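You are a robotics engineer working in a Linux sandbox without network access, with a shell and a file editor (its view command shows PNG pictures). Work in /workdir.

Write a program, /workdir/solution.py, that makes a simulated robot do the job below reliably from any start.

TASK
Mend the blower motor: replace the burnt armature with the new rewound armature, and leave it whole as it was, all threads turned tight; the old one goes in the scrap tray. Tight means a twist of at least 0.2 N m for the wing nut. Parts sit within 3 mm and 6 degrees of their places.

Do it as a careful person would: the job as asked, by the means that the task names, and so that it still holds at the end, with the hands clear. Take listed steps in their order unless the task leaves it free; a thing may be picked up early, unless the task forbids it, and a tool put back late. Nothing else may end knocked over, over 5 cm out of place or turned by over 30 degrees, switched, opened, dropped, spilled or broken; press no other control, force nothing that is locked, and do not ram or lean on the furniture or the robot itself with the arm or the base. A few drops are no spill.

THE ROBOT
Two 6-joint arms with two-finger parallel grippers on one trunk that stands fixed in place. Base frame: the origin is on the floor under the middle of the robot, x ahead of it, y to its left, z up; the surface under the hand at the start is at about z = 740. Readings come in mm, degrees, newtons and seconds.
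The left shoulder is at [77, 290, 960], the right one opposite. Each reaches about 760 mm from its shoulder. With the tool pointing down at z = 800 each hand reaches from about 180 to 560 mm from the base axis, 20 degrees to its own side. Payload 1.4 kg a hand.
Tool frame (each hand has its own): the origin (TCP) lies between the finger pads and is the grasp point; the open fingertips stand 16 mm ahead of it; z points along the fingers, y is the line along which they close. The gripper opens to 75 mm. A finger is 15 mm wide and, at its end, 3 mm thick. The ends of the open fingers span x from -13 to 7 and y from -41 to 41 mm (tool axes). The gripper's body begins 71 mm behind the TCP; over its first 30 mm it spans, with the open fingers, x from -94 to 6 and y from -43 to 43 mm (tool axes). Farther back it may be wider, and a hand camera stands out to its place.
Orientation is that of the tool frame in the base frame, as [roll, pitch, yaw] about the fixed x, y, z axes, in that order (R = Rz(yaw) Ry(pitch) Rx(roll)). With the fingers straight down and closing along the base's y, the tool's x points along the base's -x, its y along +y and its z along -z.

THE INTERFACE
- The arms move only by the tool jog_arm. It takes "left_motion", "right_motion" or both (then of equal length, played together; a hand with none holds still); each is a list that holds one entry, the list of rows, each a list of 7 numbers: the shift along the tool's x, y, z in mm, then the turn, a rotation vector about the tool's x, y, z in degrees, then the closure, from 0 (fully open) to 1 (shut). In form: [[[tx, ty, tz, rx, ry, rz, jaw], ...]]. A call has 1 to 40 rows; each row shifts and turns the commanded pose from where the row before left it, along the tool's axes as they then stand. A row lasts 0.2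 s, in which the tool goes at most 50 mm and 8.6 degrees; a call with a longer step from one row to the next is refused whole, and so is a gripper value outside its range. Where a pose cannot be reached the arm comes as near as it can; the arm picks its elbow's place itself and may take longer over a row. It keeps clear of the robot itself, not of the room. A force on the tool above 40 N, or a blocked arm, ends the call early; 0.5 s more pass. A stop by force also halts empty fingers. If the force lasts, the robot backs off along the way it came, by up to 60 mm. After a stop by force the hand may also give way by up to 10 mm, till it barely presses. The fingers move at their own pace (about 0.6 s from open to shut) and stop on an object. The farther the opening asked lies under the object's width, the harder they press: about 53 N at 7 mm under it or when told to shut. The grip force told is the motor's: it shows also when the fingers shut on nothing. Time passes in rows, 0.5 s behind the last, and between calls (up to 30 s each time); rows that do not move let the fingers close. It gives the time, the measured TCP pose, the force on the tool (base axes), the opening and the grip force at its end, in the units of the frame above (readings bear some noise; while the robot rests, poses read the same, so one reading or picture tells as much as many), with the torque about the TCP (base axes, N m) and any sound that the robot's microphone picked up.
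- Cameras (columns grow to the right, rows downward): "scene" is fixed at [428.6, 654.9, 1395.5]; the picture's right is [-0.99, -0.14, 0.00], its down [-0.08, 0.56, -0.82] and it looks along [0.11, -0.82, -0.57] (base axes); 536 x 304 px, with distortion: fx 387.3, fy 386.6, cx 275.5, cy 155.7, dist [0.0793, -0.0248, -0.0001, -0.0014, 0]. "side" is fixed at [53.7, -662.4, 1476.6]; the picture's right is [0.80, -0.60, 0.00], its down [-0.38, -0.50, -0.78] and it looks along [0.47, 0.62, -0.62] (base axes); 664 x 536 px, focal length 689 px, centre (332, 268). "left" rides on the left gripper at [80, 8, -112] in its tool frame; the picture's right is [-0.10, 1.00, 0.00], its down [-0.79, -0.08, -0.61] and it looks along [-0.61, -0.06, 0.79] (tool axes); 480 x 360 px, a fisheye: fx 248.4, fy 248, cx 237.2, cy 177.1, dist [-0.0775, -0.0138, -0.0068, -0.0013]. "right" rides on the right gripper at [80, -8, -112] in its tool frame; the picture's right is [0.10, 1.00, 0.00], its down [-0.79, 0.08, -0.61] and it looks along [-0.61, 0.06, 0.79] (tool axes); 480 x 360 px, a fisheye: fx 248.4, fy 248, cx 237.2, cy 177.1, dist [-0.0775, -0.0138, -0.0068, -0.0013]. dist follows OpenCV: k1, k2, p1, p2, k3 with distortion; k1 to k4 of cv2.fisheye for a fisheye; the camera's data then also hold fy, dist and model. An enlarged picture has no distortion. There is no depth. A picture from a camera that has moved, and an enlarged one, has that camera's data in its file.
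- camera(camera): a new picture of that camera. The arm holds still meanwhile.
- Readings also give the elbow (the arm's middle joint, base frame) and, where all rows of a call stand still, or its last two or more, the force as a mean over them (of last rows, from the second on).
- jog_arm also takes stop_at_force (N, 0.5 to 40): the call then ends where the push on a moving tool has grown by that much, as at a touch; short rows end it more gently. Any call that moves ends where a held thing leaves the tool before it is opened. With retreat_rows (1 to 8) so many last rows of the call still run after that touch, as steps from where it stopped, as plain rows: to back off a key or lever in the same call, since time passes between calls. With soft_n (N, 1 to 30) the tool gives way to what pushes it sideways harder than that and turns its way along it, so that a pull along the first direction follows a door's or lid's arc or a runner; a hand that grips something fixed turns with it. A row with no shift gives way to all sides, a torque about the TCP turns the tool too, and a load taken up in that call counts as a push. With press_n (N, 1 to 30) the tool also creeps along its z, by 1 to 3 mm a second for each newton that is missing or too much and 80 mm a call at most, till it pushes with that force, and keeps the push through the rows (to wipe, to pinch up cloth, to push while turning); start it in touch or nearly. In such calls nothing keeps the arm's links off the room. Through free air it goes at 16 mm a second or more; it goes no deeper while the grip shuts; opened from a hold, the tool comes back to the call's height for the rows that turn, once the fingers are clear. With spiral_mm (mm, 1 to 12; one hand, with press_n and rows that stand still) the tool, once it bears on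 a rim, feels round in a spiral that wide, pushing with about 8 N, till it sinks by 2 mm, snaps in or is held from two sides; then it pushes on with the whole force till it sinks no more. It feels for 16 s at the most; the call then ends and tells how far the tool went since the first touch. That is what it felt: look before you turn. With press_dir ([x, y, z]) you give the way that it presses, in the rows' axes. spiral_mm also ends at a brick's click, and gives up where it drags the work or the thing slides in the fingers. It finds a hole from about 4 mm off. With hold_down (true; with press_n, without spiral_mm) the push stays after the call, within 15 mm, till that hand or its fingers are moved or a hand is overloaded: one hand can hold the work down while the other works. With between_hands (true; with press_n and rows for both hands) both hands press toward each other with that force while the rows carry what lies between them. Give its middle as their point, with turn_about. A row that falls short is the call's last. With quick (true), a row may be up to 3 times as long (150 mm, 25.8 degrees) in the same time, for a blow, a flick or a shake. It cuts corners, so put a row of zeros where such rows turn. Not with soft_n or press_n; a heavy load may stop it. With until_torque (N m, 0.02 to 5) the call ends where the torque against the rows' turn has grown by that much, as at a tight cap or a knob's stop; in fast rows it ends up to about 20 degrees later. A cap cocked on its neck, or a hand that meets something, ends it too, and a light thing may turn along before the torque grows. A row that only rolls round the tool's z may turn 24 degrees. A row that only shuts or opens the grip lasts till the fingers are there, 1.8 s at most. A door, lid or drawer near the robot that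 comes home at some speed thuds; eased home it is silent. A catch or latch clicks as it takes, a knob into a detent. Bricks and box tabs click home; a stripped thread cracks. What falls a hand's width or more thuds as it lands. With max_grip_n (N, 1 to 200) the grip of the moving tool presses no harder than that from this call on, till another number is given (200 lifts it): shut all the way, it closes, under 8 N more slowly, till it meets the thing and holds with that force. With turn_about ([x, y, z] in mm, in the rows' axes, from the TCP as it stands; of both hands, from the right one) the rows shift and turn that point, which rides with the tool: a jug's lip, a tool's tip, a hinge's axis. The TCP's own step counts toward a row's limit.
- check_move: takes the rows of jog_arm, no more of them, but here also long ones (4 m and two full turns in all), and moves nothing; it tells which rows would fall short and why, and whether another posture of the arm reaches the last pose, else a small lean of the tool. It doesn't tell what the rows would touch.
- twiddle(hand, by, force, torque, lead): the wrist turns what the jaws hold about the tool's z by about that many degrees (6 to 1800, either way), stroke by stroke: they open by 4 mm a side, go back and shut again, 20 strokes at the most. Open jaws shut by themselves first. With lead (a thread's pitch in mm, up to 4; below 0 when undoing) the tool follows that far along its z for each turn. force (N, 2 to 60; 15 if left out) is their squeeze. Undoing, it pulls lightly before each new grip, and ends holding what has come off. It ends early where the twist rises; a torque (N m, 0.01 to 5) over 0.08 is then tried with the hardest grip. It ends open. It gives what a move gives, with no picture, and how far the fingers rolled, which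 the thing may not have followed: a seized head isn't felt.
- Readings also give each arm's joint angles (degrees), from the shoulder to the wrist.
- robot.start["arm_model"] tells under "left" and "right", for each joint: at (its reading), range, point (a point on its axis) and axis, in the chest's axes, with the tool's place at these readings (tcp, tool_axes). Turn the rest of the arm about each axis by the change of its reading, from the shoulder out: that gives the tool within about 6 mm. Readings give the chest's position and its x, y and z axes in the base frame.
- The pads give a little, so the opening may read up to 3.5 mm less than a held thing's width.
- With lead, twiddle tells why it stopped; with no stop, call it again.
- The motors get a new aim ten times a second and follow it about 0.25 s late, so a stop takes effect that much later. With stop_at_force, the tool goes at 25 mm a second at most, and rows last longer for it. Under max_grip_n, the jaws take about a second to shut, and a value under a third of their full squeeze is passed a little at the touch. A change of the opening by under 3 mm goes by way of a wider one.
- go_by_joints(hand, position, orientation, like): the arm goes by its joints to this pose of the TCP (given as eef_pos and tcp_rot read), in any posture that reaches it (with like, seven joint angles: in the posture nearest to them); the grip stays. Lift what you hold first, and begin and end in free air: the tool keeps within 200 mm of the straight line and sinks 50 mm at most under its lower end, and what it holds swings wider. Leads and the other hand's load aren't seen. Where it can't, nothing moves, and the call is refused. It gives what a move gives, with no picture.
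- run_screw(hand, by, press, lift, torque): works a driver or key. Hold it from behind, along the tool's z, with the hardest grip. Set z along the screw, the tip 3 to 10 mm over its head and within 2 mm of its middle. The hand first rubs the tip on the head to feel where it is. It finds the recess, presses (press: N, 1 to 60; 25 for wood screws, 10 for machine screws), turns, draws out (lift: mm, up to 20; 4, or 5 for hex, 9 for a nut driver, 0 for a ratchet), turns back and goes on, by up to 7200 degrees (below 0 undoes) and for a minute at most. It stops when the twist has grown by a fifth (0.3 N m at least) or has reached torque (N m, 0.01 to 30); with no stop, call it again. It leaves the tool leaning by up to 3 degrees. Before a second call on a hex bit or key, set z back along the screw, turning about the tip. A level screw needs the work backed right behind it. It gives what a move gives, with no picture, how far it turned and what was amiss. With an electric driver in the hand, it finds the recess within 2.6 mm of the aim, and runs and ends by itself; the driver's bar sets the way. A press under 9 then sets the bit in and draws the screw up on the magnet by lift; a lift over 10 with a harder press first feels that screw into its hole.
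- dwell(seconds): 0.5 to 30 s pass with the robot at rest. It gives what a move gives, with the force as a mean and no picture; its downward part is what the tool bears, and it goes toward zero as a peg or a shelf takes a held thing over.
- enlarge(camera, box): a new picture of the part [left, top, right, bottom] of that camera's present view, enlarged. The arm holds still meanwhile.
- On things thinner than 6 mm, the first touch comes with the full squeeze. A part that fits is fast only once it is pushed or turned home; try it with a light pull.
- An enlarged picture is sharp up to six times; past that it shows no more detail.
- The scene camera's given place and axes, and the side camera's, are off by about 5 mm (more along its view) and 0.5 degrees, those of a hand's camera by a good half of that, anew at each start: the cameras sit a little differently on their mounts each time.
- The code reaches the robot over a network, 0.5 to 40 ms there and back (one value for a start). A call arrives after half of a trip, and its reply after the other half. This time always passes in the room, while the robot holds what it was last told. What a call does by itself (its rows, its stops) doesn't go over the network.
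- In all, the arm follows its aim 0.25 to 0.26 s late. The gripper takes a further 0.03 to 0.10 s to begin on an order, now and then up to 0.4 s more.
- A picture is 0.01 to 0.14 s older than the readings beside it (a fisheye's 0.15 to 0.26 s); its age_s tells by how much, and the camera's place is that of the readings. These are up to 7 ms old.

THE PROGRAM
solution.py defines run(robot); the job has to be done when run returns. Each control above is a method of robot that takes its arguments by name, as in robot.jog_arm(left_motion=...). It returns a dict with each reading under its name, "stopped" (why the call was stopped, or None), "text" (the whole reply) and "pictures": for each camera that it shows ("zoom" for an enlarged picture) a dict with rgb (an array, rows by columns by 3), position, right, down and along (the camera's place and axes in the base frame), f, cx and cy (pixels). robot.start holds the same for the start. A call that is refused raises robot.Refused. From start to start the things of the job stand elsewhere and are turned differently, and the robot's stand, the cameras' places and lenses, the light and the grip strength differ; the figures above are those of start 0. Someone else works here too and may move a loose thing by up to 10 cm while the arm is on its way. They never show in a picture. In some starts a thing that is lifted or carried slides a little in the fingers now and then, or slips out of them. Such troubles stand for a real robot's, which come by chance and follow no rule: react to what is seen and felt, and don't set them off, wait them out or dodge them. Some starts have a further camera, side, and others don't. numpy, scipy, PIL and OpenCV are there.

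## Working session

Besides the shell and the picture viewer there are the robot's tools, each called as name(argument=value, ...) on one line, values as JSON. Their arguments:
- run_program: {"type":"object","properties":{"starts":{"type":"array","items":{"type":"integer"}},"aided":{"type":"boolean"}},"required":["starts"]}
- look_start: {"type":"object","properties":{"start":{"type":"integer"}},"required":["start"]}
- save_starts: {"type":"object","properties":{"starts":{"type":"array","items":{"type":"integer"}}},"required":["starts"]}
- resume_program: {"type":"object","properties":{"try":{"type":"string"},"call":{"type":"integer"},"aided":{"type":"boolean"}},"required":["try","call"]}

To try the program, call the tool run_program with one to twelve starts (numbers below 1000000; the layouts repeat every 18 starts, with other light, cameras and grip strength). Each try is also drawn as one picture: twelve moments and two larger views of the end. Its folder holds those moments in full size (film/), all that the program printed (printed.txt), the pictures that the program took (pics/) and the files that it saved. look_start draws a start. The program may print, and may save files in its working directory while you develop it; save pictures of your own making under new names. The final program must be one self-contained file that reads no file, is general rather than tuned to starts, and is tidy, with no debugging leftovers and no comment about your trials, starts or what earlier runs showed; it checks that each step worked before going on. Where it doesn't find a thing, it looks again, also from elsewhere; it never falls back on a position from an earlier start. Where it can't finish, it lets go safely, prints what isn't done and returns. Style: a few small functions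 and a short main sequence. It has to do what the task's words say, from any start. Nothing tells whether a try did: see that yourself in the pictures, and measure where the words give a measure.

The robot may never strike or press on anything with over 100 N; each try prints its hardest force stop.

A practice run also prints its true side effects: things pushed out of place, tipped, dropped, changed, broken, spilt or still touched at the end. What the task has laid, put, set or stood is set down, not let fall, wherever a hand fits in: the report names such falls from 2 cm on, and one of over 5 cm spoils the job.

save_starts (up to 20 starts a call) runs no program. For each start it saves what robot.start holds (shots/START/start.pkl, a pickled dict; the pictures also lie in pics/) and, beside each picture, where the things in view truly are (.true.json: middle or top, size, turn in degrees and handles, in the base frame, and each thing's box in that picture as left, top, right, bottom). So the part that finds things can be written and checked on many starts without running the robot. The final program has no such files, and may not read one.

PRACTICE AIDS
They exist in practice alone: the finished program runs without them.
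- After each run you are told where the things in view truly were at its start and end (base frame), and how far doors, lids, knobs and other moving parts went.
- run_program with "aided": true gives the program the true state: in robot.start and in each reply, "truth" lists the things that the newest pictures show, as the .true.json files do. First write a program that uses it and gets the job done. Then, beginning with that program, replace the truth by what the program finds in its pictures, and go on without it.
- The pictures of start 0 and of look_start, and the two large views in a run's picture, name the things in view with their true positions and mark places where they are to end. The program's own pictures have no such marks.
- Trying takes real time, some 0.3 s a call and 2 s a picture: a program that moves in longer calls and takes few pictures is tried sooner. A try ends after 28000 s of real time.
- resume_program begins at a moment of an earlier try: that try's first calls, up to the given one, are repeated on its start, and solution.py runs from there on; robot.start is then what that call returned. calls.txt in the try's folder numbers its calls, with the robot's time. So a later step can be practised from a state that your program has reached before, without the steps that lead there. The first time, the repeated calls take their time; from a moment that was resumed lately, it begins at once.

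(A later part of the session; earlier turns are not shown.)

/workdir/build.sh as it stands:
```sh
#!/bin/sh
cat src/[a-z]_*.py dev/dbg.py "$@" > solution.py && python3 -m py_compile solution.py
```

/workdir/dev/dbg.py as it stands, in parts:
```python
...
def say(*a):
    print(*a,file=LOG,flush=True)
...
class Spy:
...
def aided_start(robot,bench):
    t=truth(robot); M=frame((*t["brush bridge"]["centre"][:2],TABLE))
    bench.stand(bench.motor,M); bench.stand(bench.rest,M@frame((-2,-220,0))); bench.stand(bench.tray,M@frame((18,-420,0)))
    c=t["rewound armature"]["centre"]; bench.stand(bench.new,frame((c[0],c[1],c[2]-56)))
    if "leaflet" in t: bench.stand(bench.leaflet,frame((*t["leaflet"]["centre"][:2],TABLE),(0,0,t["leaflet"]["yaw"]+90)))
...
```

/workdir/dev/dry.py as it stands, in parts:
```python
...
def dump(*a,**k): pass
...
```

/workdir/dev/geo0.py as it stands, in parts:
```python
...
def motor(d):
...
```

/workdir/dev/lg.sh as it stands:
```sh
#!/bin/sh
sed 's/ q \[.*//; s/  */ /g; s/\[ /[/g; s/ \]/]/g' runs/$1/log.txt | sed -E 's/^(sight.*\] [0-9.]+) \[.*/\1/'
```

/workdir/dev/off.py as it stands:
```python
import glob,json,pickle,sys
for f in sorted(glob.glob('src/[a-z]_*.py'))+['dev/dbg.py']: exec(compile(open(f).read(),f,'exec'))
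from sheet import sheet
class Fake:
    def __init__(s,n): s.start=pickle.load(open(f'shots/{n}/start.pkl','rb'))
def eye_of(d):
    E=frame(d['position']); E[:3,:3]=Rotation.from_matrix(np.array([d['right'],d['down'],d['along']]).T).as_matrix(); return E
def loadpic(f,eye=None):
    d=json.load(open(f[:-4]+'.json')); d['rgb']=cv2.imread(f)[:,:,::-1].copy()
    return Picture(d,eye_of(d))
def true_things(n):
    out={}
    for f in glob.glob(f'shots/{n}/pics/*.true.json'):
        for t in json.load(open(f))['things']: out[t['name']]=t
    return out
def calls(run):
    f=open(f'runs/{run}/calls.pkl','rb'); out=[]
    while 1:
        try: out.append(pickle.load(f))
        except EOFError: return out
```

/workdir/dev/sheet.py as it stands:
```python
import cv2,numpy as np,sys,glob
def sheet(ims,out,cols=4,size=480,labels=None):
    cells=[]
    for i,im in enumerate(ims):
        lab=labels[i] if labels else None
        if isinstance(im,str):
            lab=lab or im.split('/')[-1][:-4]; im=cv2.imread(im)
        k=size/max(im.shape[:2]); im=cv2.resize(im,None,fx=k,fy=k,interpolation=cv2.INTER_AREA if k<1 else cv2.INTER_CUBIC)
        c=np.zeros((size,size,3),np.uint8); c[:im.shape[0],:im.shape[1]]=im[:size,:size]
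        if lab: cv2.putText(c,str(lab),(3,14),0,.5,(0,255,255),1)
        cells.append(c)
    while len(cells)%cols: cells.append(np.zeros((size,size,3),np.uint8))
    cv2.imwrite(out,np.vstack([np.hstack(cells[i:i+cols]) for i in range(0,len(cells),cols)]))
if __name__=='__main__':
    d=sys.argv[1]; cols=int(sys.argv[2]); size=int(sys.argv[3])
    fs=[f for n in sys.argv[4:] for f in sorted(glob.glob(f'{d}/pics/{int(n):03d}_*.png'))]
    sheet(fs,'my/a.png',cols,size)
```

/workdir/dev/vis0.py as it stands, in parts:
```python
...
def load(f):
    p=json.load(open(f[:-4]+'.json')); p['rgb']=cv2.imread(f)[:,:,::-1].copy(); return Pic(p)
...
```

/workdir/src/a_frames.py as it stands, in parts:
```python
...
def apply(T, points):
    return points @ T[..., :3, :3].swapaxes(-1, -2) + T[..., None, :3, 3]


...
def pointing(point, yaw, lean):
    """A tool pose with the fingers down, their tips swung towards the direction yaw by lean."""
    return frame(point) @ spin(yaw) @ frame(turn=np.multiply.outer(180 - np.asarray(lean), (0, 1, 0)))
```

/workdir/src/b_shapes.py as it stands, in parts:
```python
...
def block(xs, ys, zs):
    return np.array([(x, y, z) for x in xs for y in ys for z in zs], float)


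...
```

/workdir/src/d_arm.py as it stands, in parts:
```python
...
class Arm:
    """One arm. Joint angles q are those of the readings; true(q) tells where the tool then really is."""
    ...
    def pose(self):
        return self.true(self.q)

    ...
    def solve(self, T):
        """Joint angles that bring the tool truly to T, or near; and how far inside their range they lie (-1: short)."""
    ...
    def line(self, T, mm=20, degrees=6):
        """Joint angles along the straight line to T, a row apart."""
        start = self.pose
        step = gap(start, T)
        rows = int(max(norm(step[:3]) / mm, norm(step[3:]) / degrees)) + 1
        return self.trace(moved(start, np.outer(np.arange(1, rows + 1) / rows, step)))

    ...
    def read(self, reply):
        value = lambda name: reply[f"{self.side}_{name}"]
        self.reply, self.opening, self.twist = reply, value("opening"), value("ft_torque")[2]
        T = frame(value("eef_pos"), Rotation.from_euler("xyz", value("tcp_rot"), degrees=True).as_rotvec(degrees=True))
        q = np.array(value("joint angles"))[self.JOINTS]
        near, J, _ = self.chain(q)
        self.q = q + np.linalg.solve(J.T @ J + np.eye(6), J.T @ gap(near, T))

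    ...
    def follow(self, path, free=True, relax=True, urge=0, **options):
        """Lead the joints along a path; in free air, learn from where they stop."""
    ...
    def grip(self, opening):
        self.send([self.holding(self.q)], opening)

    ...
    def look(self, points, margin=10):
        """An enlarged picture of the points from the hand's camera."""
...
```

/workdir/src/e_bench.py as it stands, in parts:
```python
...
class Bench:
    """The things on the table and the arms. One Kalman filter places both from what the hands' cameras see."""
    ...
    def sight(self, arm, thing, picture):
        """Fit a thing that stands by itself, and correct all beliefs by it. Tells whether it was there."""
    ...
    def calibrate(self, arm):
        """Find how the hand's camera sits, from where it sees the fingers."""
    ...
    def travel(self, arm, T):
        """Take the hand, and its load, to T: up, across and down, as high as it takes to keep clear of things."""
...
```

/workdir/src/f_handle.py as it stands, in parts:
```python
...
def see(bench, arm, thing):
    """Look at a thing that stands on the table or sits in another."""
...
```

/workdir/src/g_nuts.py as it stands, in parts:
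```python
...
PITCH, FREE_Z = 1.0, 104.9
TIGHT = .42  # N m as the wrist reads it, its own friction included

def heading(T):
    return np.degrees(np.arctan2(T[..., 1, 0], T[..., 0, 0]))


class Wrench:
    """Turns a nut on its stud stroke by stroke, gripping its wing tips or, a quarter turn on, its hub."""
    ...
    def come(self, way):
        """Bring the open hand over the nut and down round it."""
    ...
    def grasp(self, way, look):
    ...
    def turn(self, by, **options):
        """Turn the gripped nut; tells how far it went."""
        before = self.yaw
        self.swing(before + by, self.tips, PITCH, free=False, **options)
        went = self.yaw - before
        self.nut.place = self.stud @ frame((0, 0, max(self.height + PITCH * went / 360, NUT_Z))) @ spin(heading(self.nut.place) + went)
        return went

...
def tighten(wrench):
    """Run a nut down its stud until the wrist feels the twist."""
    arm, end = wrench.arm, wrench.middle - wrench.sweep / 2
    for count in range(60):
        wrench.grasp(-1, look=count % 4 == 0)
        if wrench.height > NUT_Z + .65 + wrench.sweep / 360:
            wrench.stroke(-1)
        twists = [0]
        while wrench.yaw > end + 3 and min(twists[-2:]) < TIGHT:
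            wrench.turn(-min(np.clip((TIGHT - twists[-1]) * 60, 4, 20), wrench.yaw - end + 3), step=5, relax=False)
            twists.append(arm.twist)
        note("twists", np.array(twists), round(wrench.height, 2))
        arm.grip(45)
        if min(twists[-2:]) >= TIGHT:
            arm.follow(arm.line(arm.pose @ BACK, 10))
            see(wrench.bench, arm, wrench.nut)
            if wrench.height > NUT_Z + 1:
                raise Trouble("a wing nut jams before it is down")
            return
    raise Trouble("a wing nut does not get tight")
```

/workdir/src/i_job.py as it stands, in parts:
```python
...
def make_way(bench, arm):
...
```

```bash
cd /workdir; grep -h "LOOSEN\|twists\|HEAD\|!!" runs/026_start*/log.txt
```

```text
LOOSEN 5:-0.06 10:-0.04 14:-0.05 19:-0.07 24:-0.07 29:-0.07 34:-0.06 39:-0.05 44:-0.09 49:-0.06 53:-0.04 58:-0.04 63:-0.03 67:-0.08 72:-0.03 77:-0.04 82:-0.03 | 87:-0.06 92:-0.05 97:-0.02 102:0.02 |
twists [0.   0.07] 99.34
twists [0.   0.06 0.05 0.01 0.11 0.21 0.28 0.35 0.38 0.4  0.43 0.44] 99.02
HEAD 57.11828342813161
LOOSEN 3:-0.28 6:-0.32 9:-0.25 12:-0.22 15:-0.22 19:-0.21 23:-0.16 26:-0.15 31:-0.12 35:-0.07 40:-0.07 44:-0.07 48:-0.06 53:-0.07 58:-0.05 63:-0.06 68:0.00 72:-0.05 77:-0.03 82:-0.04 87:-0.06 91:-0.11 96:-0.08 101:-0.06 |
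LOOSEN 4:-0.07 9:-0.06 13:-0.07 18:-0.04 22:-0.04 27:-0.05 32:-0.04 36:-0.05 41:-0.07 46:-0.06 51:-0.07 55:-0.05 60:-0.02 65:-0.06 69:0.00 74:-0.03 | 79:-0.09 83:-0.05 88:-0.04 93:-0.04 97:-0.09 102:-0.03 |
twists [0.   0.08 0.03] 99.33
twists [0.   0.08 0.02 0.11 0.19 0.23 0.31 0.37 0.36 0.43 0.41 0.38 0.45 0.43] 99.04
HEAD 56.6294789603214
LOOSEN 3:-0.30 5:-0.33 8:-0.30 11:-0.23 15:-0.26 18:-0.20 22:-0.16 26:-0.16 30:-0.10 35:-0.08 39:-0.06 44:-0.07 48:-0.06 53:-0.07 58:-0.04 62:-0.05 67:-0.08 72:-0.04 77:-0.05 82:-0.07 87:-0.06 91:-0.10 97:-0.04 101:-0.04 |
```

```bash
cd /workdir; cat > dev/x13.py <<'EOF'

def run(robot):
    robot=Spy(robot); bench=Bench(robot); aided_start(robot,bench); L,R=bench.arms
    m=bench.motor.pose[:3,3]
    make_way(bench,L)
    bench.travel(L,pointing(m+(-60,20,260),0,20))
    pic=bench.look(L,bench.motor,margin=20); bench.sight(L,bench.motor,pic)
    nut=bench.nuts[1]; w=Wrench(bench,nut); w.come(-1)
    out=[]; total=0
    for k in range(2):
        w.grasp(-1,True)
        for i in range(25):
            if w.yaw<w.middle-w.sweep/2+3 or L.twist>.9: break
            total+=w.turn(-(5+6*max(L.twist,0)),step=5,relax=False); out.append(f"{total:.0f}:{L.twist:.2f}")
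        done=L.twist>.9
        L.grip(45); see(bench,L,nut); out.append(f"| {heading(nut.place):.0f}")
        if done: break
    say("TIGHTEN",*out)
EOF
./build.sh dev/x13.py
```

```text
(no output)
```

run_program(starts=[3], aided=true)

```text
start 3: the program crashed; ended at 42 s after 37 calls; force stops 0; side effects: none; picture: runs/027_start3/film.png
truly, at the start (base frame, mm): rewound armature middle [549.0, 120.0, 796.0], turned 142.0 degrees; brush bridge middle [447.0, 170.0, 831.0], turned -90.0 degrees; wing nut middle [447.0, 216.0, 848.0], turned -90.0 degrees; wing nut middle [447.0, 124.0, 848.0], turned -90.0 degrees; burnt armature middle [447.0, 170.0, 806.0], turned -90.0 degrees; scrap top [465.0, -250.0, 744.0], turned -90.0 degrees; scrap tray middle [465.0, -250.0, 755.0], turned -90.0 degrees
truly, at the end (base frame, mm): rewound armature middle [549.0, 120.0, 796.0], turned 142.0 degrees; brush bridge middle [447.0, 170.0, 831.0], turned -90.0 degrees; wing nut middle [447.0, 216.0, 848.0], turned -144.0 degrees; wing nut middle [447.0, 124.0, 848.0], turned -90.0 degrees; burnt armature middle [447.0, 170.0, 806.0], turned -90.0 degrees; scrap top [465.0, -250.0, 744.0], turned -90.0 degrees; scrap tray middle [465.0, -250.0, 755.0], turned -90.0 degrees; leaflet middle [769.0, 48.0, 873.0], turned -85.0 degrees
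Traceback (most recent call last):
  File "solution.py", line 1067, in run
    L.grip(45); see(bench,L,nut); out.append(f"| {heading(nut.place):.0f}")
                ~~~^^^^^^^^^^^^^
  File "solution.py", line 660, in see
    raise Trouble(f"the {thing.name} is not in the {thing.base.name}")
<run_path>.Trouble: the wing nut is not in the motor
```

```bash
cd /workdir; grep -h "TIGHTEN\|twists\|HEAD\|!!" runs/027_start*/log.txt; ls runs/025_start0/*.jpg | head -3; grep -n "scrap\|burnt\|lower b" runs/025_start0/log.txt | cut -c1-160 | head; sh dev/lg.sh 025_start0 | sed -n '/DUMP bridge.pkl/,/DUMP new/p' | cut -c1-170
```

```text
runs/025_start0/v001_miss.jpg
runs/025_start0/v002_refine.jpg
runs/025_start0/v003_refine.jpg
3:sight scrap tray [ -0.89  -4.67 -14.09  -1.39   1.8    3.  ] 0.79 [20.54 23.16 17.22  3.06  4.41  7.  ]
89:lower brush bridge tool z [ 0.42  0.   -0.91] y [-0.  1.  0.] axis [-0. -0.  1.]
98:plan burnt armature ('right', 21, 'lean', 40)
99:plan burnt armature ('right', 21, 'lean', 40)
103:refine burnt armature [ 0.26  0.31 -0.51 -0.12  0.77  0.49] 0.86 place [ 0.26  0.31  9.49 -0.12  0.77  0.49]
105:refine burnt armature [ 0.2  -0.04  0.25  0.12 -0.08 -1.18] 0.8 place [ 0.45  0.28  9.74  0.01  0.69 -0.68]
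109:refine burnt armature [-0.75  0.1  -0.1  -0.22 -0.8   0.02] 0.72 place [  60.92   -0.27   82.14    0.02 -140.59   -0.34]
110:lower burnt armature tool z [ 0.27 -0.57 -0.78] y [-0.54  0.58 -0.61] axis [0.3  0.81 0.5 ]
112:sight scrap tray [ 0.86  3.95  1.91 -0.26 -1.59  1.03] 0.82 [3.54 2.47 2.46 0.7  0.95 0.78]
113:refine burnt armature [-0.2   0.12  0.25  0.1  -0.12 -0.24] 0.85 place [  61.08    0.13   81.8     0.35 -140.57   -0.15]
DUMP bridge.pkl 303
plan burnt armature ('right', 21, 'lean', 40)
plan burnt armature ('right', 21, 'lean', 40)
travel left [270. 300. 1020.] level 824 spare 5.0 [25. 25.]
travel right [466.41 68.24 888.4] level 888 spare 2.4 [25. 22.67]
sight motor [12.18 5.41 17.26 -0.26 0.46 -0.84] 0.85
refine burnt armature [0.26 0.31 -0.51 -0.12 0.77 0.49] 0.86 place [0.26 0.31 9.49 -0.12 0.77 0.49]
sight motor [-0.51 -0.84 -4.76 0.13 0.21 -0.05] 0.89
refine burnt armature [0.2 -0.04 0.25 0.12 -0.08 -1.18] 0.8 place [0.45 0.28 9.74 0.01 0.69 -0.68]
#310 477s at grip at [496.62 67.65 852.53] [-0.18 -0.19 -1.26 -0.03 -0.15 0.09] F [0.2, 0.2, 0.2] M [-0.01, 0.02, -0.05] o 36.0 0.0
#311 478s shut at [496.72 67.76 851.93] [-0.08 -0.08 -1.86 0.03 -0.22 0.11] F [1.4, 1.6, 1.0] M [0.02, 0.05, -0.03] o 7.4 53.0
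#312 481s lifted at [495.99 65.41 906.62] [-0.72 -2.34 -10.31 -0.97 0.89 -0.17] F [6.6, 6.1, -2.4] M [-0.04, 0.06, 0.01] o 7.4 53.0
refine burnt armature [-0.75 0.1 -0.1 -0.22 -0.8 0.02] 0.72 place [60.92 -0.27 82.14 0.02 -140.59 -0.34]
lower burnt armature tool z [0.27 -0.57 -0.78] y [-0.54 0.58 -0.61] axis [0.3 0.81 0.5]
travel right [528.14 -317.87 828.31] level 1003 spare 2.0 [12.57 19.81]
sight scrap tray [0.86 3.95 1.91 -0.26 -1.59 1.03] 0.82
refine burnt armature [-0.2 0.12 0.25 0.1 -0.12 -0.24] 0.85 place [61.08 0.13 81.8 0.35 -140.57 -0.15]
 aim [-0.78 -4.24 21.53 0.34 1.37 -1.22]
#319 493s down at [531.64 -316.85 807.24] [2.28 0.51 -0.82 -0.62 -0.52 0.17] F [2.0, 1.4, -1.3] M [0.19, 0.03, -0.07] o 7.4 53.4
#321 495s opened at [531.74 -316.54 807.01] F [-0.3, -1.1, -1.0] M [0.04, 0.01, 0.03] o 36.4 0.1
DUMP scrap.pkl 323
plan new armature ('left', 21, 'lean', 40)
travel right [270. -300. 1020.] level 839 spare 2.0 [18.06 25.]
travel left [599.29 115. 878.37] level 878 spare 1.8 [25. 7.67]
sight new armature [8.68 -4.16 -3.42 0.07 -0.55 -1.54] 0.78
sight new armature [-0.58 -0.37 0.27 -0. -0.14 -0.36] 0.74
#330 510s at grip at [636.01 110.19 843.2] [-0.48 -0.63 -0.46 -0. 0.12 0.04] F [-3.6, 1.7, 0.3] M [0.0, 0.02, -0.02] o 36.4 0.1
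#331 511s shut at [636.12 110.59 843.3] [-0.37 -0.23 -0.37 0.04 0.12 -0.02] F [-2.1, 1.5, -0.2] M [0.0, -0.02, 0.0] o 7.4 53.3
#332 513s lifted at [635.45 111.17 854.57] [-0.67 0.58 -8.72 0.18 0.74 -0.08] F [3.9, -1.8, -4.3] M [0.03, 0.03, 0.01] o 7.4 52.8
refine new armature [-0.18 -0.24 0.12 -0.5 0.15 0.02] 0.8 place [61.91 -0.98 83.04 -0.29 -139.98 -0.65]
lower new armature tool z [0.64 0. -0.77] y [0. 1. 0.01] axis [0. 0. 1.]
travel left [495.08 68.23 918.59] level 926 spare 1.8 [12.6 17.06]
sight motor [-0.46 -0.65 1.65 -0.19 0.13 0.12] 0.87
refine new armature [-0.17 -0.15 0.06 0.53 -0.11 -0.41] 0.74 place [61.86 -0.2 83. 0.45 -140.09 -0.17]
 aim [2.62 0.1 59.92 0.64 0. -0.75]
sight motor [-0.2 -0.08 -0.2 0.03 -0.15 -0.07] 0.88
refine new armature [0.29 0.12 -0.03 -0.42 0.37 0.33] 0.8 place [62.19 -0.81 82.81 -0.14 -139.71 -0.54]
 aim [0.07 0.83 38.33 -0.48 0.64 0.57]
#346 531s hover at [495.09 68.47 891.87] [0.12 0.34 38.23 0.15 0.06 -0.02] F [-0.8, 0.1, -4.7] M [-0.01, 0.0, -0.01] o 7.4 52.9
#347 534s down at [496.64 68.13 852.74] [1.67 0. -0.9 -0.2 -0.91 0.1] F [0.6, 0.2, -0.1] M [0.04, 0.15, -0.04] o 7.4 52.7
#348 535s opened at [496.47 68.63 852.43] F [-0.2, -0.5, 0.0] M [0.01, 0.03, 0.03] o 36.4 0.0
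sight motor [-0.24 0.63 -0.9 0.15 0.32 0.02] 0.86
refine new armature [0.27 -0.04 -0.08 0.12 0.35 -0.13] 0.75 place [0.27 -0.04 9.92 0.12 0.35 -0.13]
DUMP new.pkl 350
```

```bash
cd /workdir; export PYTHONPATH=$PYTHONPATH:dev; python3 -c "
exec(open('dev/off.py').read())
print([(round(r['left_joint angles'][6]),r['left_ft_torque'][2],r['left_opening']) for n,k,r in calls('027_start3') if n=='jog_arm'][-27:])"; tail -3 runs/027_start3/log.txt; ls runs/025_start0/*tray*; python3 - <<'EOF'
import cv2,glob,numpy as np
f=sorted(glob.glob('/workdir/runs/025_start0/*tray*'))+sorted(glob.glob('/workdir/runs/025_start1/*tray*'))
im=[cv2.resize(cv2.imread(x),(480,480)) for x in f]
cv2.imwrite('/workdir/my/tray.jpg',np.hstack(im))
EOF
```

```text
[(14, 0.05, 45.0), (14, 0.03, 45.0), (14, 0.04, 45.0), (14, -0.01, 30.5), (11, 0.07, 30.5), (6, 0.16, 30.5), (2, 0.2, 30.5), (-2, 0.25, 30.5), (-6, 0.31, 30.5), (-10, 0.36, 30.5), (-14, 0.41, 30.5), (-19, 0.47, 30.5), (-23, 0.55, 30.5), (-27, 0.55, 30.5), (-31, 0.59, 30.5), (-35, 0.7, 30.5), (-39, 0.76, 30.5), (-43, 0.8, 30.5), (-47, 0.81, 30.5), (-52, 0.86, 30.4), (-57, 0.67, 30.2), (-62, 0.53, 30.0), (-69, 0.23, 29.3), (-73, 0.23, 28.5), (-81, -0.23, 17.8), (-86, -0.07, 16.8), (-86, -0.05, 44.8)]
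refine wing nut [-0.05  0.04  0.02 -0.25 -0.23 -0.18] 0.88 place [-0.01 45.99 98.65 -0.93 -0.54 89.78]
sight motor [-1.17  0.87 -0.42 -0.34 -0.28 -0.07] 0.89 [3.47 3.38 1.16 1.45 1.34 0.29]
refine wing nut [-0.04 -0.04  0.09 -0.12 -0.22 -8.69] 0.47 place [  0.    46.    99.     0.     0.   -15.72]
runs/025_start0/v030_tray.jpg
runs/025_start0/v031_tray.jpg
```

View /workdir/my/tray.jpg

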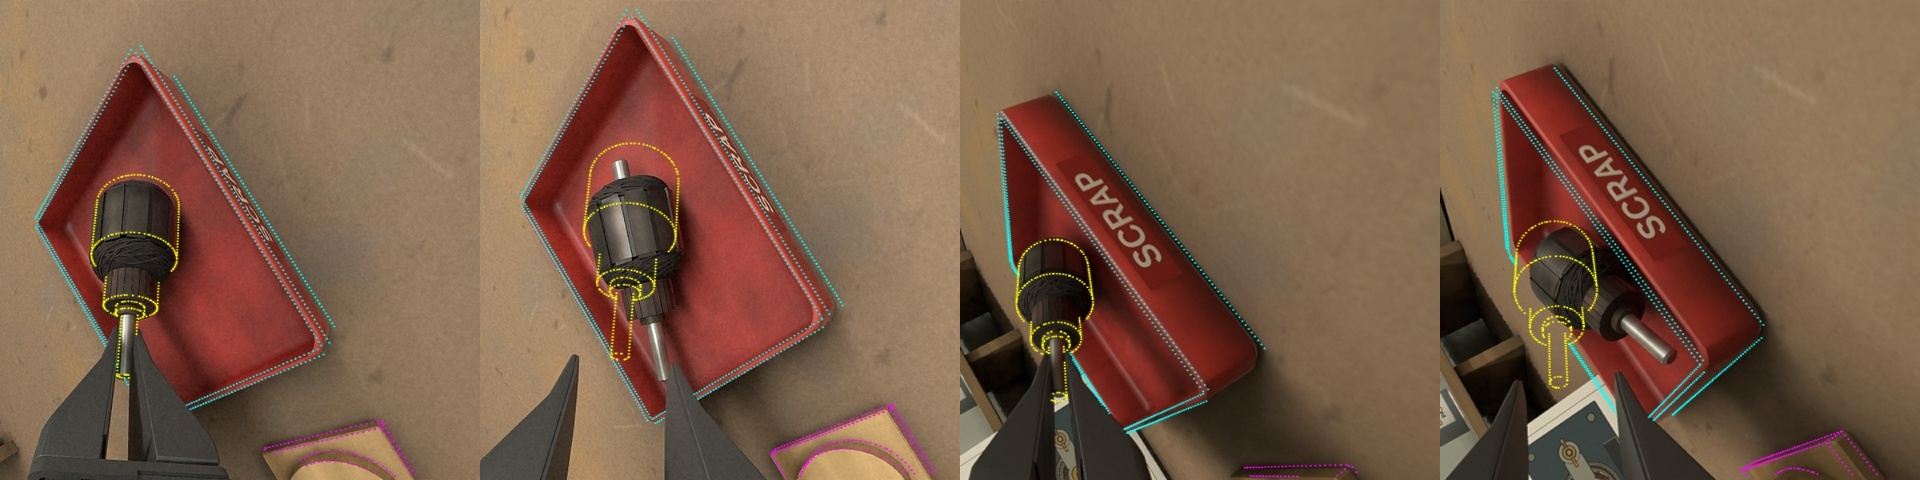

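```bash
cd /workdir; sed -i 's/^TIGHT = .42/TIGHT = .48/' src/g_nuts.py; sed -i 's/np.clip((TIGHT - twists\[-1\]) \* 60, 4, 20)/np.clip((TIGHT - twists[-1]) * 45, 6, 20)/' src/g_nuts.py
cat > dev/x14.py <<'EOF'

def run(robot):
    robot=Spy(robot); bench=Bench(robot); L,R=bench.arms; out=[]
    for arm in bench.arms:
        arm.follow(arm.line(pointing((300,280*arm.outward,1040),0,10),40))
        bench.calibrate(arm)
    for arm in bench.arms:
        for y in (280,90)[:2 if arm is L else 1]:
            arm.follow(arm.line(pointing((400,y*arm.outward,1040),0,10),40))
            pic=arm.look(apply(arm.pose@arm.mount,block((-9,9),(-9,9),(1,))))
            out.append(dict(rgb=pic.rgb,eye=pic.eye,f=pic.focal,cx=pic.centre[0]+.5,cy=pic.centre[1]+.5,side=arm.side,q=arm.q,mount=arm.mount))
        arm.follow(arm.line(pointing((270,300*arm.outward,1020),0,10),40))
    pickle.dump(out,open("survey.pkl","wb"))
EOF
./build.sh dev/x14.py
```

```text
(no output)
```

run_program(starts=[0,1,7,8,9,15], aided=true)

```text
start 0: the program crashed; ended at 6 s after 6 calls; force stops 0; side effects: none; picture: runs/028_start0/film.png
truly, at the start (base frame, mm): rewound armature middle [634.0, 115.0, 796.0], turned 174.0 degrees; brush bridge middle [497.0, 70.0, 831.0], turned -90.0 degrees; wing nut middle [497.0, 116.0, 848.0], turned -90.0 degrees; wing nut middle [497.0, 24.0, 848.0], turned -90.0 degrees; burnt armature middle [497.0, 70.0, 806.0], turned -90.0 degrees; scrap top [515.0, -350.0, 744.0], turned -90.0 degrees
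truly, at the end (base frame, mm): rewound armature middle [634.0, 115.0, 796.0], turned 174.0 degrees; brush bridge middle [497.0, 70.0, 831.0], turned -90.0 degrees; wing nut middle [497.0, 116.0, 848.0], turned -90.0 degrees; wing nut middle [497.0, 24.0, 848.0], turned -90.0 degrees; burnt armature middle [497.0, 70.0, 806.0], turned -90.0 degrees; scrap top [515.0, -350.0, 744.0], turned -90.0 degrees; scrap tray middle [515.0, -350.0, 755.0], turned -90.0 degrees
Traceback (most recent call last):
  File "solution.py", line 1060, in run
    arm.follow(arm.line(pointing((400,y*arm.outward,1040),0,10),40))
               ~~~~~~~~^^^^^^^^^^^^^^^^^^^^^^^^^^^^^^^^^^^^^^^^^^^^
  File "solution.py", line 386, in line
    return self.trace(moved(start, np.outer(np.arange(1, rows + 1) / rows, step)))
           ~~~~~~~~~~^^^^^^^^^^^^^^^^^^^^^^^^^^^^^^^^^^^^^^^^^^^^^^^^^^^^^^^^^^^^^
  File "solution.py", line 378, in trace
    raise Trouble(f"the {self.side} arm cannot follow a path")
<run_path>.Trouble: the left arm cannot follow a path

start 1: the program crashed; ended at 6 s after 6 calls; force stops 0; side effects: none; picture: runs/028_start1/film.png
truly, at the start (base frame, mm): rewound armature middle [447.0, 308.0, 796.0], turned -38.0 degrees; brush bridge middle [547.0, 220.0, 831.0], turned -90.0 degrees; wing nut middle [547.0, 266.0, 848.0], turned -90.0 degrees; wing nut middle [547.0, 174.0, 848.0], turned -90.0 degrees; burnt armature middle [547.0, 220.0, 806.0], turned -90.0 degrees; scrap top [565.0, -200.0, 744.0], turned -90.0 degrees; scrap tray middle [565.0, -200.0, 755.0], turned -90.0 degrees
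truly, at the end (base frame, mm): rewound armature middle [447.0, 308.0, 796.0], turned -38.0 degrees; brush bridge middle [547.0, 220.0, 831.0], turned -90.0 degrees; wing nut middle [547.0, 266.0, 848.0], turned -90.0 degrees; wing nut middle [547.0, 174.0, 848.0], turned -90.0 degrees; burnt armature middle [547.0, 220.0, 806.0], turned -90.0 degrees; scrap top [565.0, -200.0, 744.0], turned -90.0 degrees; scrap tray middle [565.0, -200.0, 755.0], turned -90.0 degrees
Traceback (most recent call last):
  File "solution.py", line 1060, in run
    arm.follow(arm.line(pointing((400,y*arm.outward,1040),0,10),40))
               ~~~~~~~~^^^^^^^^^^^^^^^^^^^^^^^^^^^^^^^^^^^^^^^^^^^^
  File "solution.py", line 386, in line
    return self.trace(moved(start, np.outer(np.arange(1, rows + 1) / rows, step)))
           ~~~~~~~~~~^^^^^^^^^^^^^^^^^^^^^^^^^^^^^^^^^^^^^^^^^^^^^^^^^^^^^^^^^^^^^
  File "solution.py", line 378, in trace
    raise Trouble(f"the {self.side} arm cannot follow a path")
<run_path>.Trouble: the left arm cannot follow a path

start 7: the program crashed; ended at 6 s after 6 calls; force stops 0; side effects: none; picture: runs/028_start7/film.png
truly, at the start (base frame, mm): rewound armature middle [552.0, -124.0, 796.0], turned 157.0 degrees; brush bridge middle [497.0, 120.0, 831.0], turned -90.0 degrees; wing nut middle [497.0, 166.0, 848.0], turned -90.0 degrees; wing nut middle [497.0, 74.0, 848.0], turned -90.0 degrees; burnt armature middle [497.0, 120.0, 806.0], turned -90.0 degrees; scrap top [515.0, -300.0, 744.0], turned -90.0 degrees; scrap tray middle [515.0, -300.0, 755.0], turned -90.0 degrees
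truly, at the end (base frame, mm): rewound armature middle [552.0, -124.0, 796.0], turned 157.0 degrees; brush bridge middle [497.0, 120.0, 831.0], turned -90.0 degrees; wing nut middle [497.0, 166.0, 848.0], turned -90.0 degrees; wing nut middle [497.0, 74.0, 848.0], turned -90.0 degrees; burnt armature middle [497.0, 120.0, 806.0], turned -90.0 degrees; scrap top [515.0, -300.0, 744.0], turned -90.0 degrees; scrap tray middle [515.0, -300.0, 755.0], turned -90.0 degrees; leaflet middle [702.0, 169.0, 873.0], turned -90.0 degrees
Traceback (most recent call last):
  File "solution.py", line 1060, in run
    arm.follow(arm.line(pointing((400,y*arm.outward,1040),0,10),40))
               ~~~~~~~~^^^^^^^^^^^^^^^^^^^^^^^^^^^^^^^^^^^^^^^^^^^^
  File "solution.py", line 386, in line
    return self.trace(moved(start, np.outer(np.arange(1, rows + 1) / rows, step)))
           ~~~~~~~~~~^^^^^^^^^^^^^^^^^^^^^^^^^^^^^^^^^^^^^^^^^^^^^^^^^^^^^^^^^^^^^
  File "solution.py", line 378, in trace
    raise Trouble(f"the {self.side} arm cannot follow a path")
<run_path>.Trouble: the left arm cannot follow a path

start 8: the program crashed; ended at 6 s after 6 calls; force stops 0; side effects: none; picture: runs/028_start8/film.png
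truly, at the start (base frame, mm): rewound armature middle [619.0, 113.0, 796.0], turned -133.0 degrees; brush bridge middle [497.0, 270.0, 831.0], turned -90.0 degrees; wing nut middle [497.0, 316.0, 848.0], turned -90.0 degrees; wing nut middle [497.0, 224.0, 848.0], turned -90.0 degrees; burnt armature middle [497.0, 270.0, 806.0], turned -90.0 degrees; scrap top [515.0, -150.0, 744.0], turned -90.0 degrees; scrap tray middle [515.0, -150.0, 755.0], turned -90.0 degrees
truly, at the end (base frame, mm): rewound armature middle [619.0, 113.0, 796.0], turned -133.0 degrees; brush bridge middle [497.0, 270.0, 831.0], turned -90.0 degrees; wing nut middle [497.0, 316.0, 848.0], turned -90.0 degrees; wing nut middle [497.0, 224.0, 848.0], turned -90.0 degrees; burnt armature middle [497.0, 270.0, 806.0], turned -90.0 degrees; scrap top [515.0, -150.0, 744.0], turned -90.0 degrees; scrap tray middle [515.0, -150.0, 755.0], turned -90.0 degrees
Traceback (most recent call last):
  File "solution.py", line 1060, in run
    arm.follow(arm.line(pointing((400,y*arm.outward,1040),0,10),40))
               ~~~~~~~~^^^^^^^^^^^^^^^^^^^^^^^^^^^^^^^^^^^^^^^^^^^^
  File "solution.py", line 386, in line
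    return self.trace(moved(start, np.outer(np.arange(1, rows + 1) / rows, step)))
           ~~~~~~~~~~^^^^^^^^^^^^^^^^^^^^^^^^^^^^^^^^^^^^^^^^^^^^^^^^^^^^^^^^^^^^^
  File "solution.py", line 378, in trace
    raise Trouble(f"the {self.side} arm cannot follow a path")
<run_path>.Trouble: the left arm cannot follow a path

start 9: the program crashed; ended at 6 s after 6 calls; force stops 0; side effects: none; picture: runs/028_start9/film.png
truly, at the start (base frame, mm): rewound armature middle [517.0, -97.0, 804.0], turned -147.0 degrees; brush bridge middle [497.0, 120.0, 831.0], turned -90.0 degrees; wing nut middle [497.0, 166.0, 848.0], turned -90.0 degrees; wing nut middle [497.0, 74.0, 848.0], turned -90.0 degrees; burnt armature middle [497.0, 120.0, 806.0], turned -90.0 degrees; scrap top [515.0, -300.0, 744.0], turned -90.0 degrees; scrap tray middle [515.0, -300.0, 755.0], turned -90.0 degrees
truly, at the end (base frame, mm): rewound armature middle [517.0, -97.0, 804.0], turned -147.0 degrees; brush bridge middle [497.0, 120.0, 831.0], turned -90.0 degrees; wing nut middle [497.0, 166.0, 848.0], turned -90.0 degrees; wing nut middle [497.0, 74.0, 848.0], turned -90.0 degrees; burnt armature middle [497.0, 120.0, 806.0], turned -90.0 degrees; scrap top [515.0, -300.0, 744.0], turned -90.0 degrees; scrap tray middle [515.0, -300.0, 755.0], turned -90.0 degrees
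Traceback (most recent call last):
  File "solution.py", line 1060, in run
    arm.follow(arm.line(pointing((400,y*arm.outward,1040),0,10),40))
               ~~~~~~~~^^^^^^^^^^^^^^^^^^^^^^^^^^^^^^^^^^^^^^^^^^^^
  File "solution.py", line 386, in line
    return self.trace(moved(start, np.outer(np.arange(1, rows + 1) / rows, step)))
           ~~~~~~~~~~^^^^^^^^^^^^^^^^^^^^^^^^^^^^^^^^^^^^^^^^^^^^^^^^^^^^^^^^^^^^^
  File "solution.py", line 378, in trace
    raise Trouble(f"the {self.side} arm cannot follow a path")
<run_path>.Trouble: the left arm cannot follow a path

start 15: the program crashed; ended at 5 s after 6 calls; force stops 0; side effects: none; picture: runs/028_start15/film.png
truly, at the start (base frame, mm): rewound armature middle [269.0, 179.0, 796.0], turned 8.0 degrees; brush bridge middle [447.0, 170.0, 831.0], turned -90.0 degrees; wing nut middle [447.0, 216.0, 848.0], turned -90.0 degrees; wing nut middle [447.0, 124.0, 848.0], turned -90.0 degrees; burnt armature middle [447.0, 170.0, 806.0], turned -90.0 degrees; scrap top [465.0, -250.0, 744.0], turned -90.0 degrees; scrap tray middle [465.0, -250.0, 755.0], turned -90.0 degrees
truly, at the end (base frame, mm): rewound armature middle [269.0, 179.0, 796.0], turned 8.0 degrees; brush bridge middle [447.0, 170.0, 831.0], turned -90.0 degrees; wing nut middle [447.0, 216.0, 848.0], turned -90.0 degrees; wing nut middle [447.0, 124.0, 848.0], turned -90.0 degrees; burnt armature middle [447.0, 170.0, 806.0], turned -90.0 degrees; scrap top [465.0, -250.0, 744.0], turned -90.0 degrees; scrap tray middle [465.0, -250.0, 755.0], turned -90.0 degrees
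Traceback (most recent call last):
  File "solution.py", line 1060, in run
    arm.follow(arm.line(pointing((400,y*arm.outward,1040),0,10),40))
               ~~~~~~~~^^^^^^^^^^^^^^^^^^^^^^^^^^^^^^^^^^^^^^^^^^^^
  File "solution.py", line 386, in line
    return self.trace(moved(start, np.outer(np.arange(1, rows + 1) / rows, step)))
           ~~~~~~~~~~^^^^^^^^^^^^^^^^^^^^^^^^^^^^^^^^^^^^^^^^^^^^^^^^^^^^^^^^^^^^^
  File "solution.py", line 378, in trace
    raise Trouble(f"the {self.side} arm cannot follow a path")
<run_path>.Trouble: the left arm cannot follow a path
```

```bash
cd /workdir; python3 - <<'EOF'
import cv2,glob,numpy as np,pickle
rows=[]
for n in (0,1,7,8,9,15):
    d=pickle.load(open(f'runs/028_start{n}/survey.pkl','rb')); print(d[0]['rgb'].shape,d[0]['f'])
    rows.append(np.vstack([cv2.resize(p['rgb'][::-1,::-1,::-1],(330,330),interpolation=cv2.INTER_AREA) for p in d]))
cv2.imwrite('my/survey.jpg',np.hstack(rows))
EOF
```

```text
Traceback (most recent call last):
  File "<stdin>", line 4, in <module>
FileNotFoundError: [Errno 2] No such file or directory: 'runs/028_start0/survey.pkl'
```

View /workdir/my/survey.jpg

```text
The path /workdir/my/survey.jpg does not exist. Please provide a valid path.
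```

```bash
cd /workdir; export PYTHONPATH=$PYTHONPATH:dev; python3 -c "
exec(open('dev/off.py').read())
a=Arm(Fake(0),'left')
for lean in (0,10,20):
  for z in (980,1020):
    print(lean,z,[ (x,y,int(a.solve(pointing((x,y,z),0,lean))[1])) for x in (280,360,440) for y in (280,80)])
"
sed -i 's/pointing((400,y\*arm.outward,1040),0,10)/pointing((380,y*arm.outward,990),0,10)/; s/pointing((300,280\*arm.outward,1040),0,10)/pointing((300,280*arm.outward,1010),0,10)/' dev/x14.py;  ./build.sh dev/x14.py
```

```text
0 980 [(280, 280, 12), (280, 80, 10), (360, 280, 10), (360, 80, 3), (440, 280, -1), (440, 80, -1)]
0 1020 [(280, 280, 3), (280, 80, 1), (360, 280, 1), (360, 80, -1), (440, 280, -1), (440, 80, -1)]
10 980 [(280, 280, 20), (280, 80, 18), (360, 280, 21), (360, 80, 15), (440, 280, 16), (440, 80, 4)]
10 1020 [(280, 280, 11), (280, 80, 8), (360, 280, 12), (360, 80, 5), (440, 280, 5), (440, 80, -1)]
20 980 [(280, 280, 28), (280, 80, 25), (360, 280, 32), (360, 80, 26), (440, 280, 30), (440, 80, 21)]
20 1020 [(280, 280, 19), (280, 80, 16), (360, 280, 23), (360, 80, 16), (440, 280, 21), (440, 80, 10)]
```

run_program(starts=[0,1,7,8,9,15], aided=true)

```text
start 0: the program ran to its end; ended at 13 s after 12 calls; force stops 0; side effects: none; picture: runs/029_start0/film.png
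truly, at the start (base frame, mm): rewound armature middle [634.0, 115.0, 796.0], turned 174.0 degrees; brush bridge middle [497.0, 70.0, 831.0], turned -90.0 degrees; wing nut middle [497.0, 116.0, 848.0], turned -90.0 degrees; wing nut middle [497.0, 24.0, 848.0], turned -90.0 degrees; burnt armature middle [497.0, 70.0, 806.0], turned -90.0 degrees; scrap top [515.0, -350.0, 744.0], turned -90.0 degrees
truly, at the end (base frame, mm): rewound armature middle [634.0, 115.0, 796.0], turned 174.0 degrees; brush bridge middle [497.0, 70.0, 831.0], turned -90.0 degrees; wing nut middle [497.0, 116.0, 848.0], turned -90.0 degrees; wing nut middle [497.0, 24.0, 848.0], turned -90.0 degrees; burnt armature middle [497.0, 70.0, 806.0], turned -90.0 degrees; scrap top [515.0, -350.0, 744.0], turned -90.0 degrees; scrap tray middle [515.0, -350.0, 755.0], turned -90.0 degrees

start 1: the program ran to its end; ended at 13 s after 12 calls; force stops 0; side effects: none; picture: runs/029_start1/film.png
truly, at the start (base frame, mm): rewound armature middle [447.0, 308.0, 796.0], turned -38.0 degrees; brush bridge middle [547.0, 220.0, 831.0], turned -90.0 degrees; wing nut middle [547.0, 266.0, 848.0], turned -90.0 degrees; wing nut middle [547.0, 174.0, 848.0], turned -90.0 degrees; burnt armature middle [547.0, 220.0, 806.0], turned -90.0 degrees; scrap top [565.0, -200.0, 744.0], turned -90.0 degrees; scrap tray middle [565.0, -200.0, 755.0], turned -90.0 degrees
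truly, at the end (base frame, mm): rewound armature middle [447.0, 308.0, 796.0], turned -38.0 degrees; brush bridge middle [547.0, 220.0, 831.0], turned -90.0 degrees; wing nut middle [547.0, 266.0, 848.0], turned -90.0 degrees; wing nut middle [547.0, 174.0, 848.0], turned -90.0 degrees; burnt armature middle [547.0, 220.0, 806.0], turned -90.0 degrees; scrap top [565.0, -200.0, 744.0], turned -90.0 degrees; scrap tray middle [565.0, -200.0, 755.0], turned -90.0 degrees

start 7: the program ran to its end; ended at 13 s after 12 calls; force stops 0; side effects: none; picture: runs/029_start7/film.png
truly, at the start (base frame, mm): rewound armature middle [552.0, -124.0, 796.0], turned 157.0 degrees; brush bridge middle [497.0, 120.0, 831.0], turned -90.0 degrees; wing nut middle [497.0, 166.0, 848.0], turned -90.0 degrees; wing nut middle [497.0, 74.0, 848.0], turned -90.0 degrees; burnt armature middle [497.0, 120.0, 806.0], turned -90.0 degrees; scrap top [515.0, -300.0, 744.0], turned -90.0 degrees; scrap tray middle [515.0, -300.0, 755.0], turned -90.0 degrees
truly, at the end (base frame, mm): rewound armature middle [552.0, -124.0, 796.0], turned 157.0 degrees; brush bridge middle [497.0, 120.0, 831.0], turned -90.0 degrees; wing nut middle [497.0, 166.0, 848.0], turned -90.0 degrees; wing nut middle [497.0, 74.0, 848.0], turned -90.0 degrees; burnt armature middle [497.0, 120.0, 806.0], turned -90.0 degrees; scrap top [515.0, -300.0, 744.0], turned -90.0 degrees; scrap tray middle [515.0, -300.0, 755.0], turned -90.0 degrees

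start 8: the program ran to its end; ended at 13 s after 12 calls; force stops 0; side effects: none; picture: runs/029_start8/film.png
truly, at the start (base frame, mm): rewound armature middle [619.0, 113.0, 796.0], turned -133.0 degrees; brush bridge middle [497.0, 270.0, 831.0], turned -90.0 degrees; wing nut middle [497.0, 316.0, 848.0], turned -90.0 degrees; wing nut middle [497.0, 224.0, 848.0], turned -90.0 degrees; burnt armature middle [497.0, 270.0, 806.0], turned -90.0 degrees; scrap top [515.0, -150.0, 744.0], turned -90.0 degrees; scrap tray middle [515.0, -150.0, 755.0], turned -90.0 degrees
truly, at the end (base frame, mm): rewound armature middle [619.0, 113.0, 796.0], turned -133.0 degrees; brush bridge middle [497.0, 270.0, 831.0], turned -90.0 degrees; wing nut middle [497.0, 316.0, 848.0], turned -90.0 degrees; wing nut middle [497.0, 224.0, 848.0], turned -90.0 degrees; burnt armature middle [497.0, 270.0, 806.0], turned -90.0 degrees; scrap top [515.0, -150.0, 744.0], turned -90.0 degrees; scrap tray middle [515.0, -150.0, 755.0], turned -90.0 degrees

start 9: the program ran to its end; ended at 13 s after 12 calls; force stops 0; side effects: none; picture: runs/029_start9/film.png
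truly, at the start (base frame, mm): rewound armature middle [517.0, -97.0, 804.0], turned -147.0 degrees; brush bridge middle [497.0, 120.0, 831.0], turned -90.0 degrees; wing nut middle [497.0, 166.0, 848.0], turned -90.0 degrees; wing nut middle [497.0, 74.0, 848.0], turned -90.0 degrees; burnt armature middle [497.0, 120.0, 806.0], turned -90.0 degrees; scrap top [515.0, -300.0, 744.0], turned -90.0 degrees; scrap tray middle [515.0, -300.0, 755.0], turned -90.0 degrees
truly, at the end (base frame, mm): rewound armature middle [517.0, -97.0, 804.0], turned -147.0 degrees; brush bridge middle [497.0, 120.0, 831.0], turned -90.0 degrees; wing nut middle [497.0, 166.0, 848.0], turned -90.0 degrees; wing nut middle [497.0, 74.0, 848.0], turned -90.0 degrees; burnt armature middle [497.0, 120.0, 806.0], turned -90.0 degrees; scrap top [515.0, -300.0, 744.0], turned -90.0 degrees; scrap tray middle [515.0, -300.0, 755.0], turned -90.0 degrees

start 15: the program ran to its end; ended at 13 s after 12 calls; force stops 0; side effects: none; picture: runs/029_start15/film.png
truly, at the start (base frame, mm): rewound armature middle [269.0, 179.0, 796.0], turned 8.0 degrees; brush bridge middle [447.0, 170.0, 831.0], turned -90.0 degrees; wing nut middle [447.0, 216.0, 848.0], turned -90.0 degrees; wing nut middle [447.0, 124.0, 848.0], turned -90.0 degrees; burnt armature middle [447.0, 170.0, 806.0], turned -90.0 degrees; scrap top [465.0, -250.0, 744.0], turned -90.0 degrees; scrap tray middle [465.0, -250.0, 755.0], turned -90.0 degrees
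truly, at the end (base frame, mm): rewound armature middle [269.0, 179.0, 796.0], turned 8.0 degrees; brush bridge middle [447.0, 170.0, 831.0], turned -90.0 degrees; wing nut middle [447.0, 216.0, 848.0], turned -90.0 degrees; wing nut middle [447.0, 124.0, 848.0], turned -90.0 degrees; burnt armature middle [447.0, 170.0, 806.0], turned -90.0 degrees; scrap top [465.0, -250.0, 744.0], turned -90.0 degrees; scrap tray middle [465.0, -250.0, 755.0], turned -90.0 degrees
```

```bash
cd /workdir; python3 - <<'EOF'
import cv2,glob,numpy as np,pickle
rows=[]
for n in (0,1,7,8,9,15):
    d=pickle.load(open(f'runs/029_start{n}/survey.pkl','rb')); print(d[0]['rgb'].shape,d[0]['f'])
    rows.append(np.vstack([cv2.resize(p['rgb'][::-1,::-1,::-1],(330,330),interpolation=cv2.INTER_AREA) for p in d]))
cv2.imwrite('my/survey.jpg',np.hstack(rows))
EOF
```

```text
(480, 480, 3) 187.1
(480, 480, 3) 187.1
(480, 480, 3) 187.1
(480, 480, 3) 187.1
(480, 480, 3) 187.1
(480, 480, 3) 187.1
```

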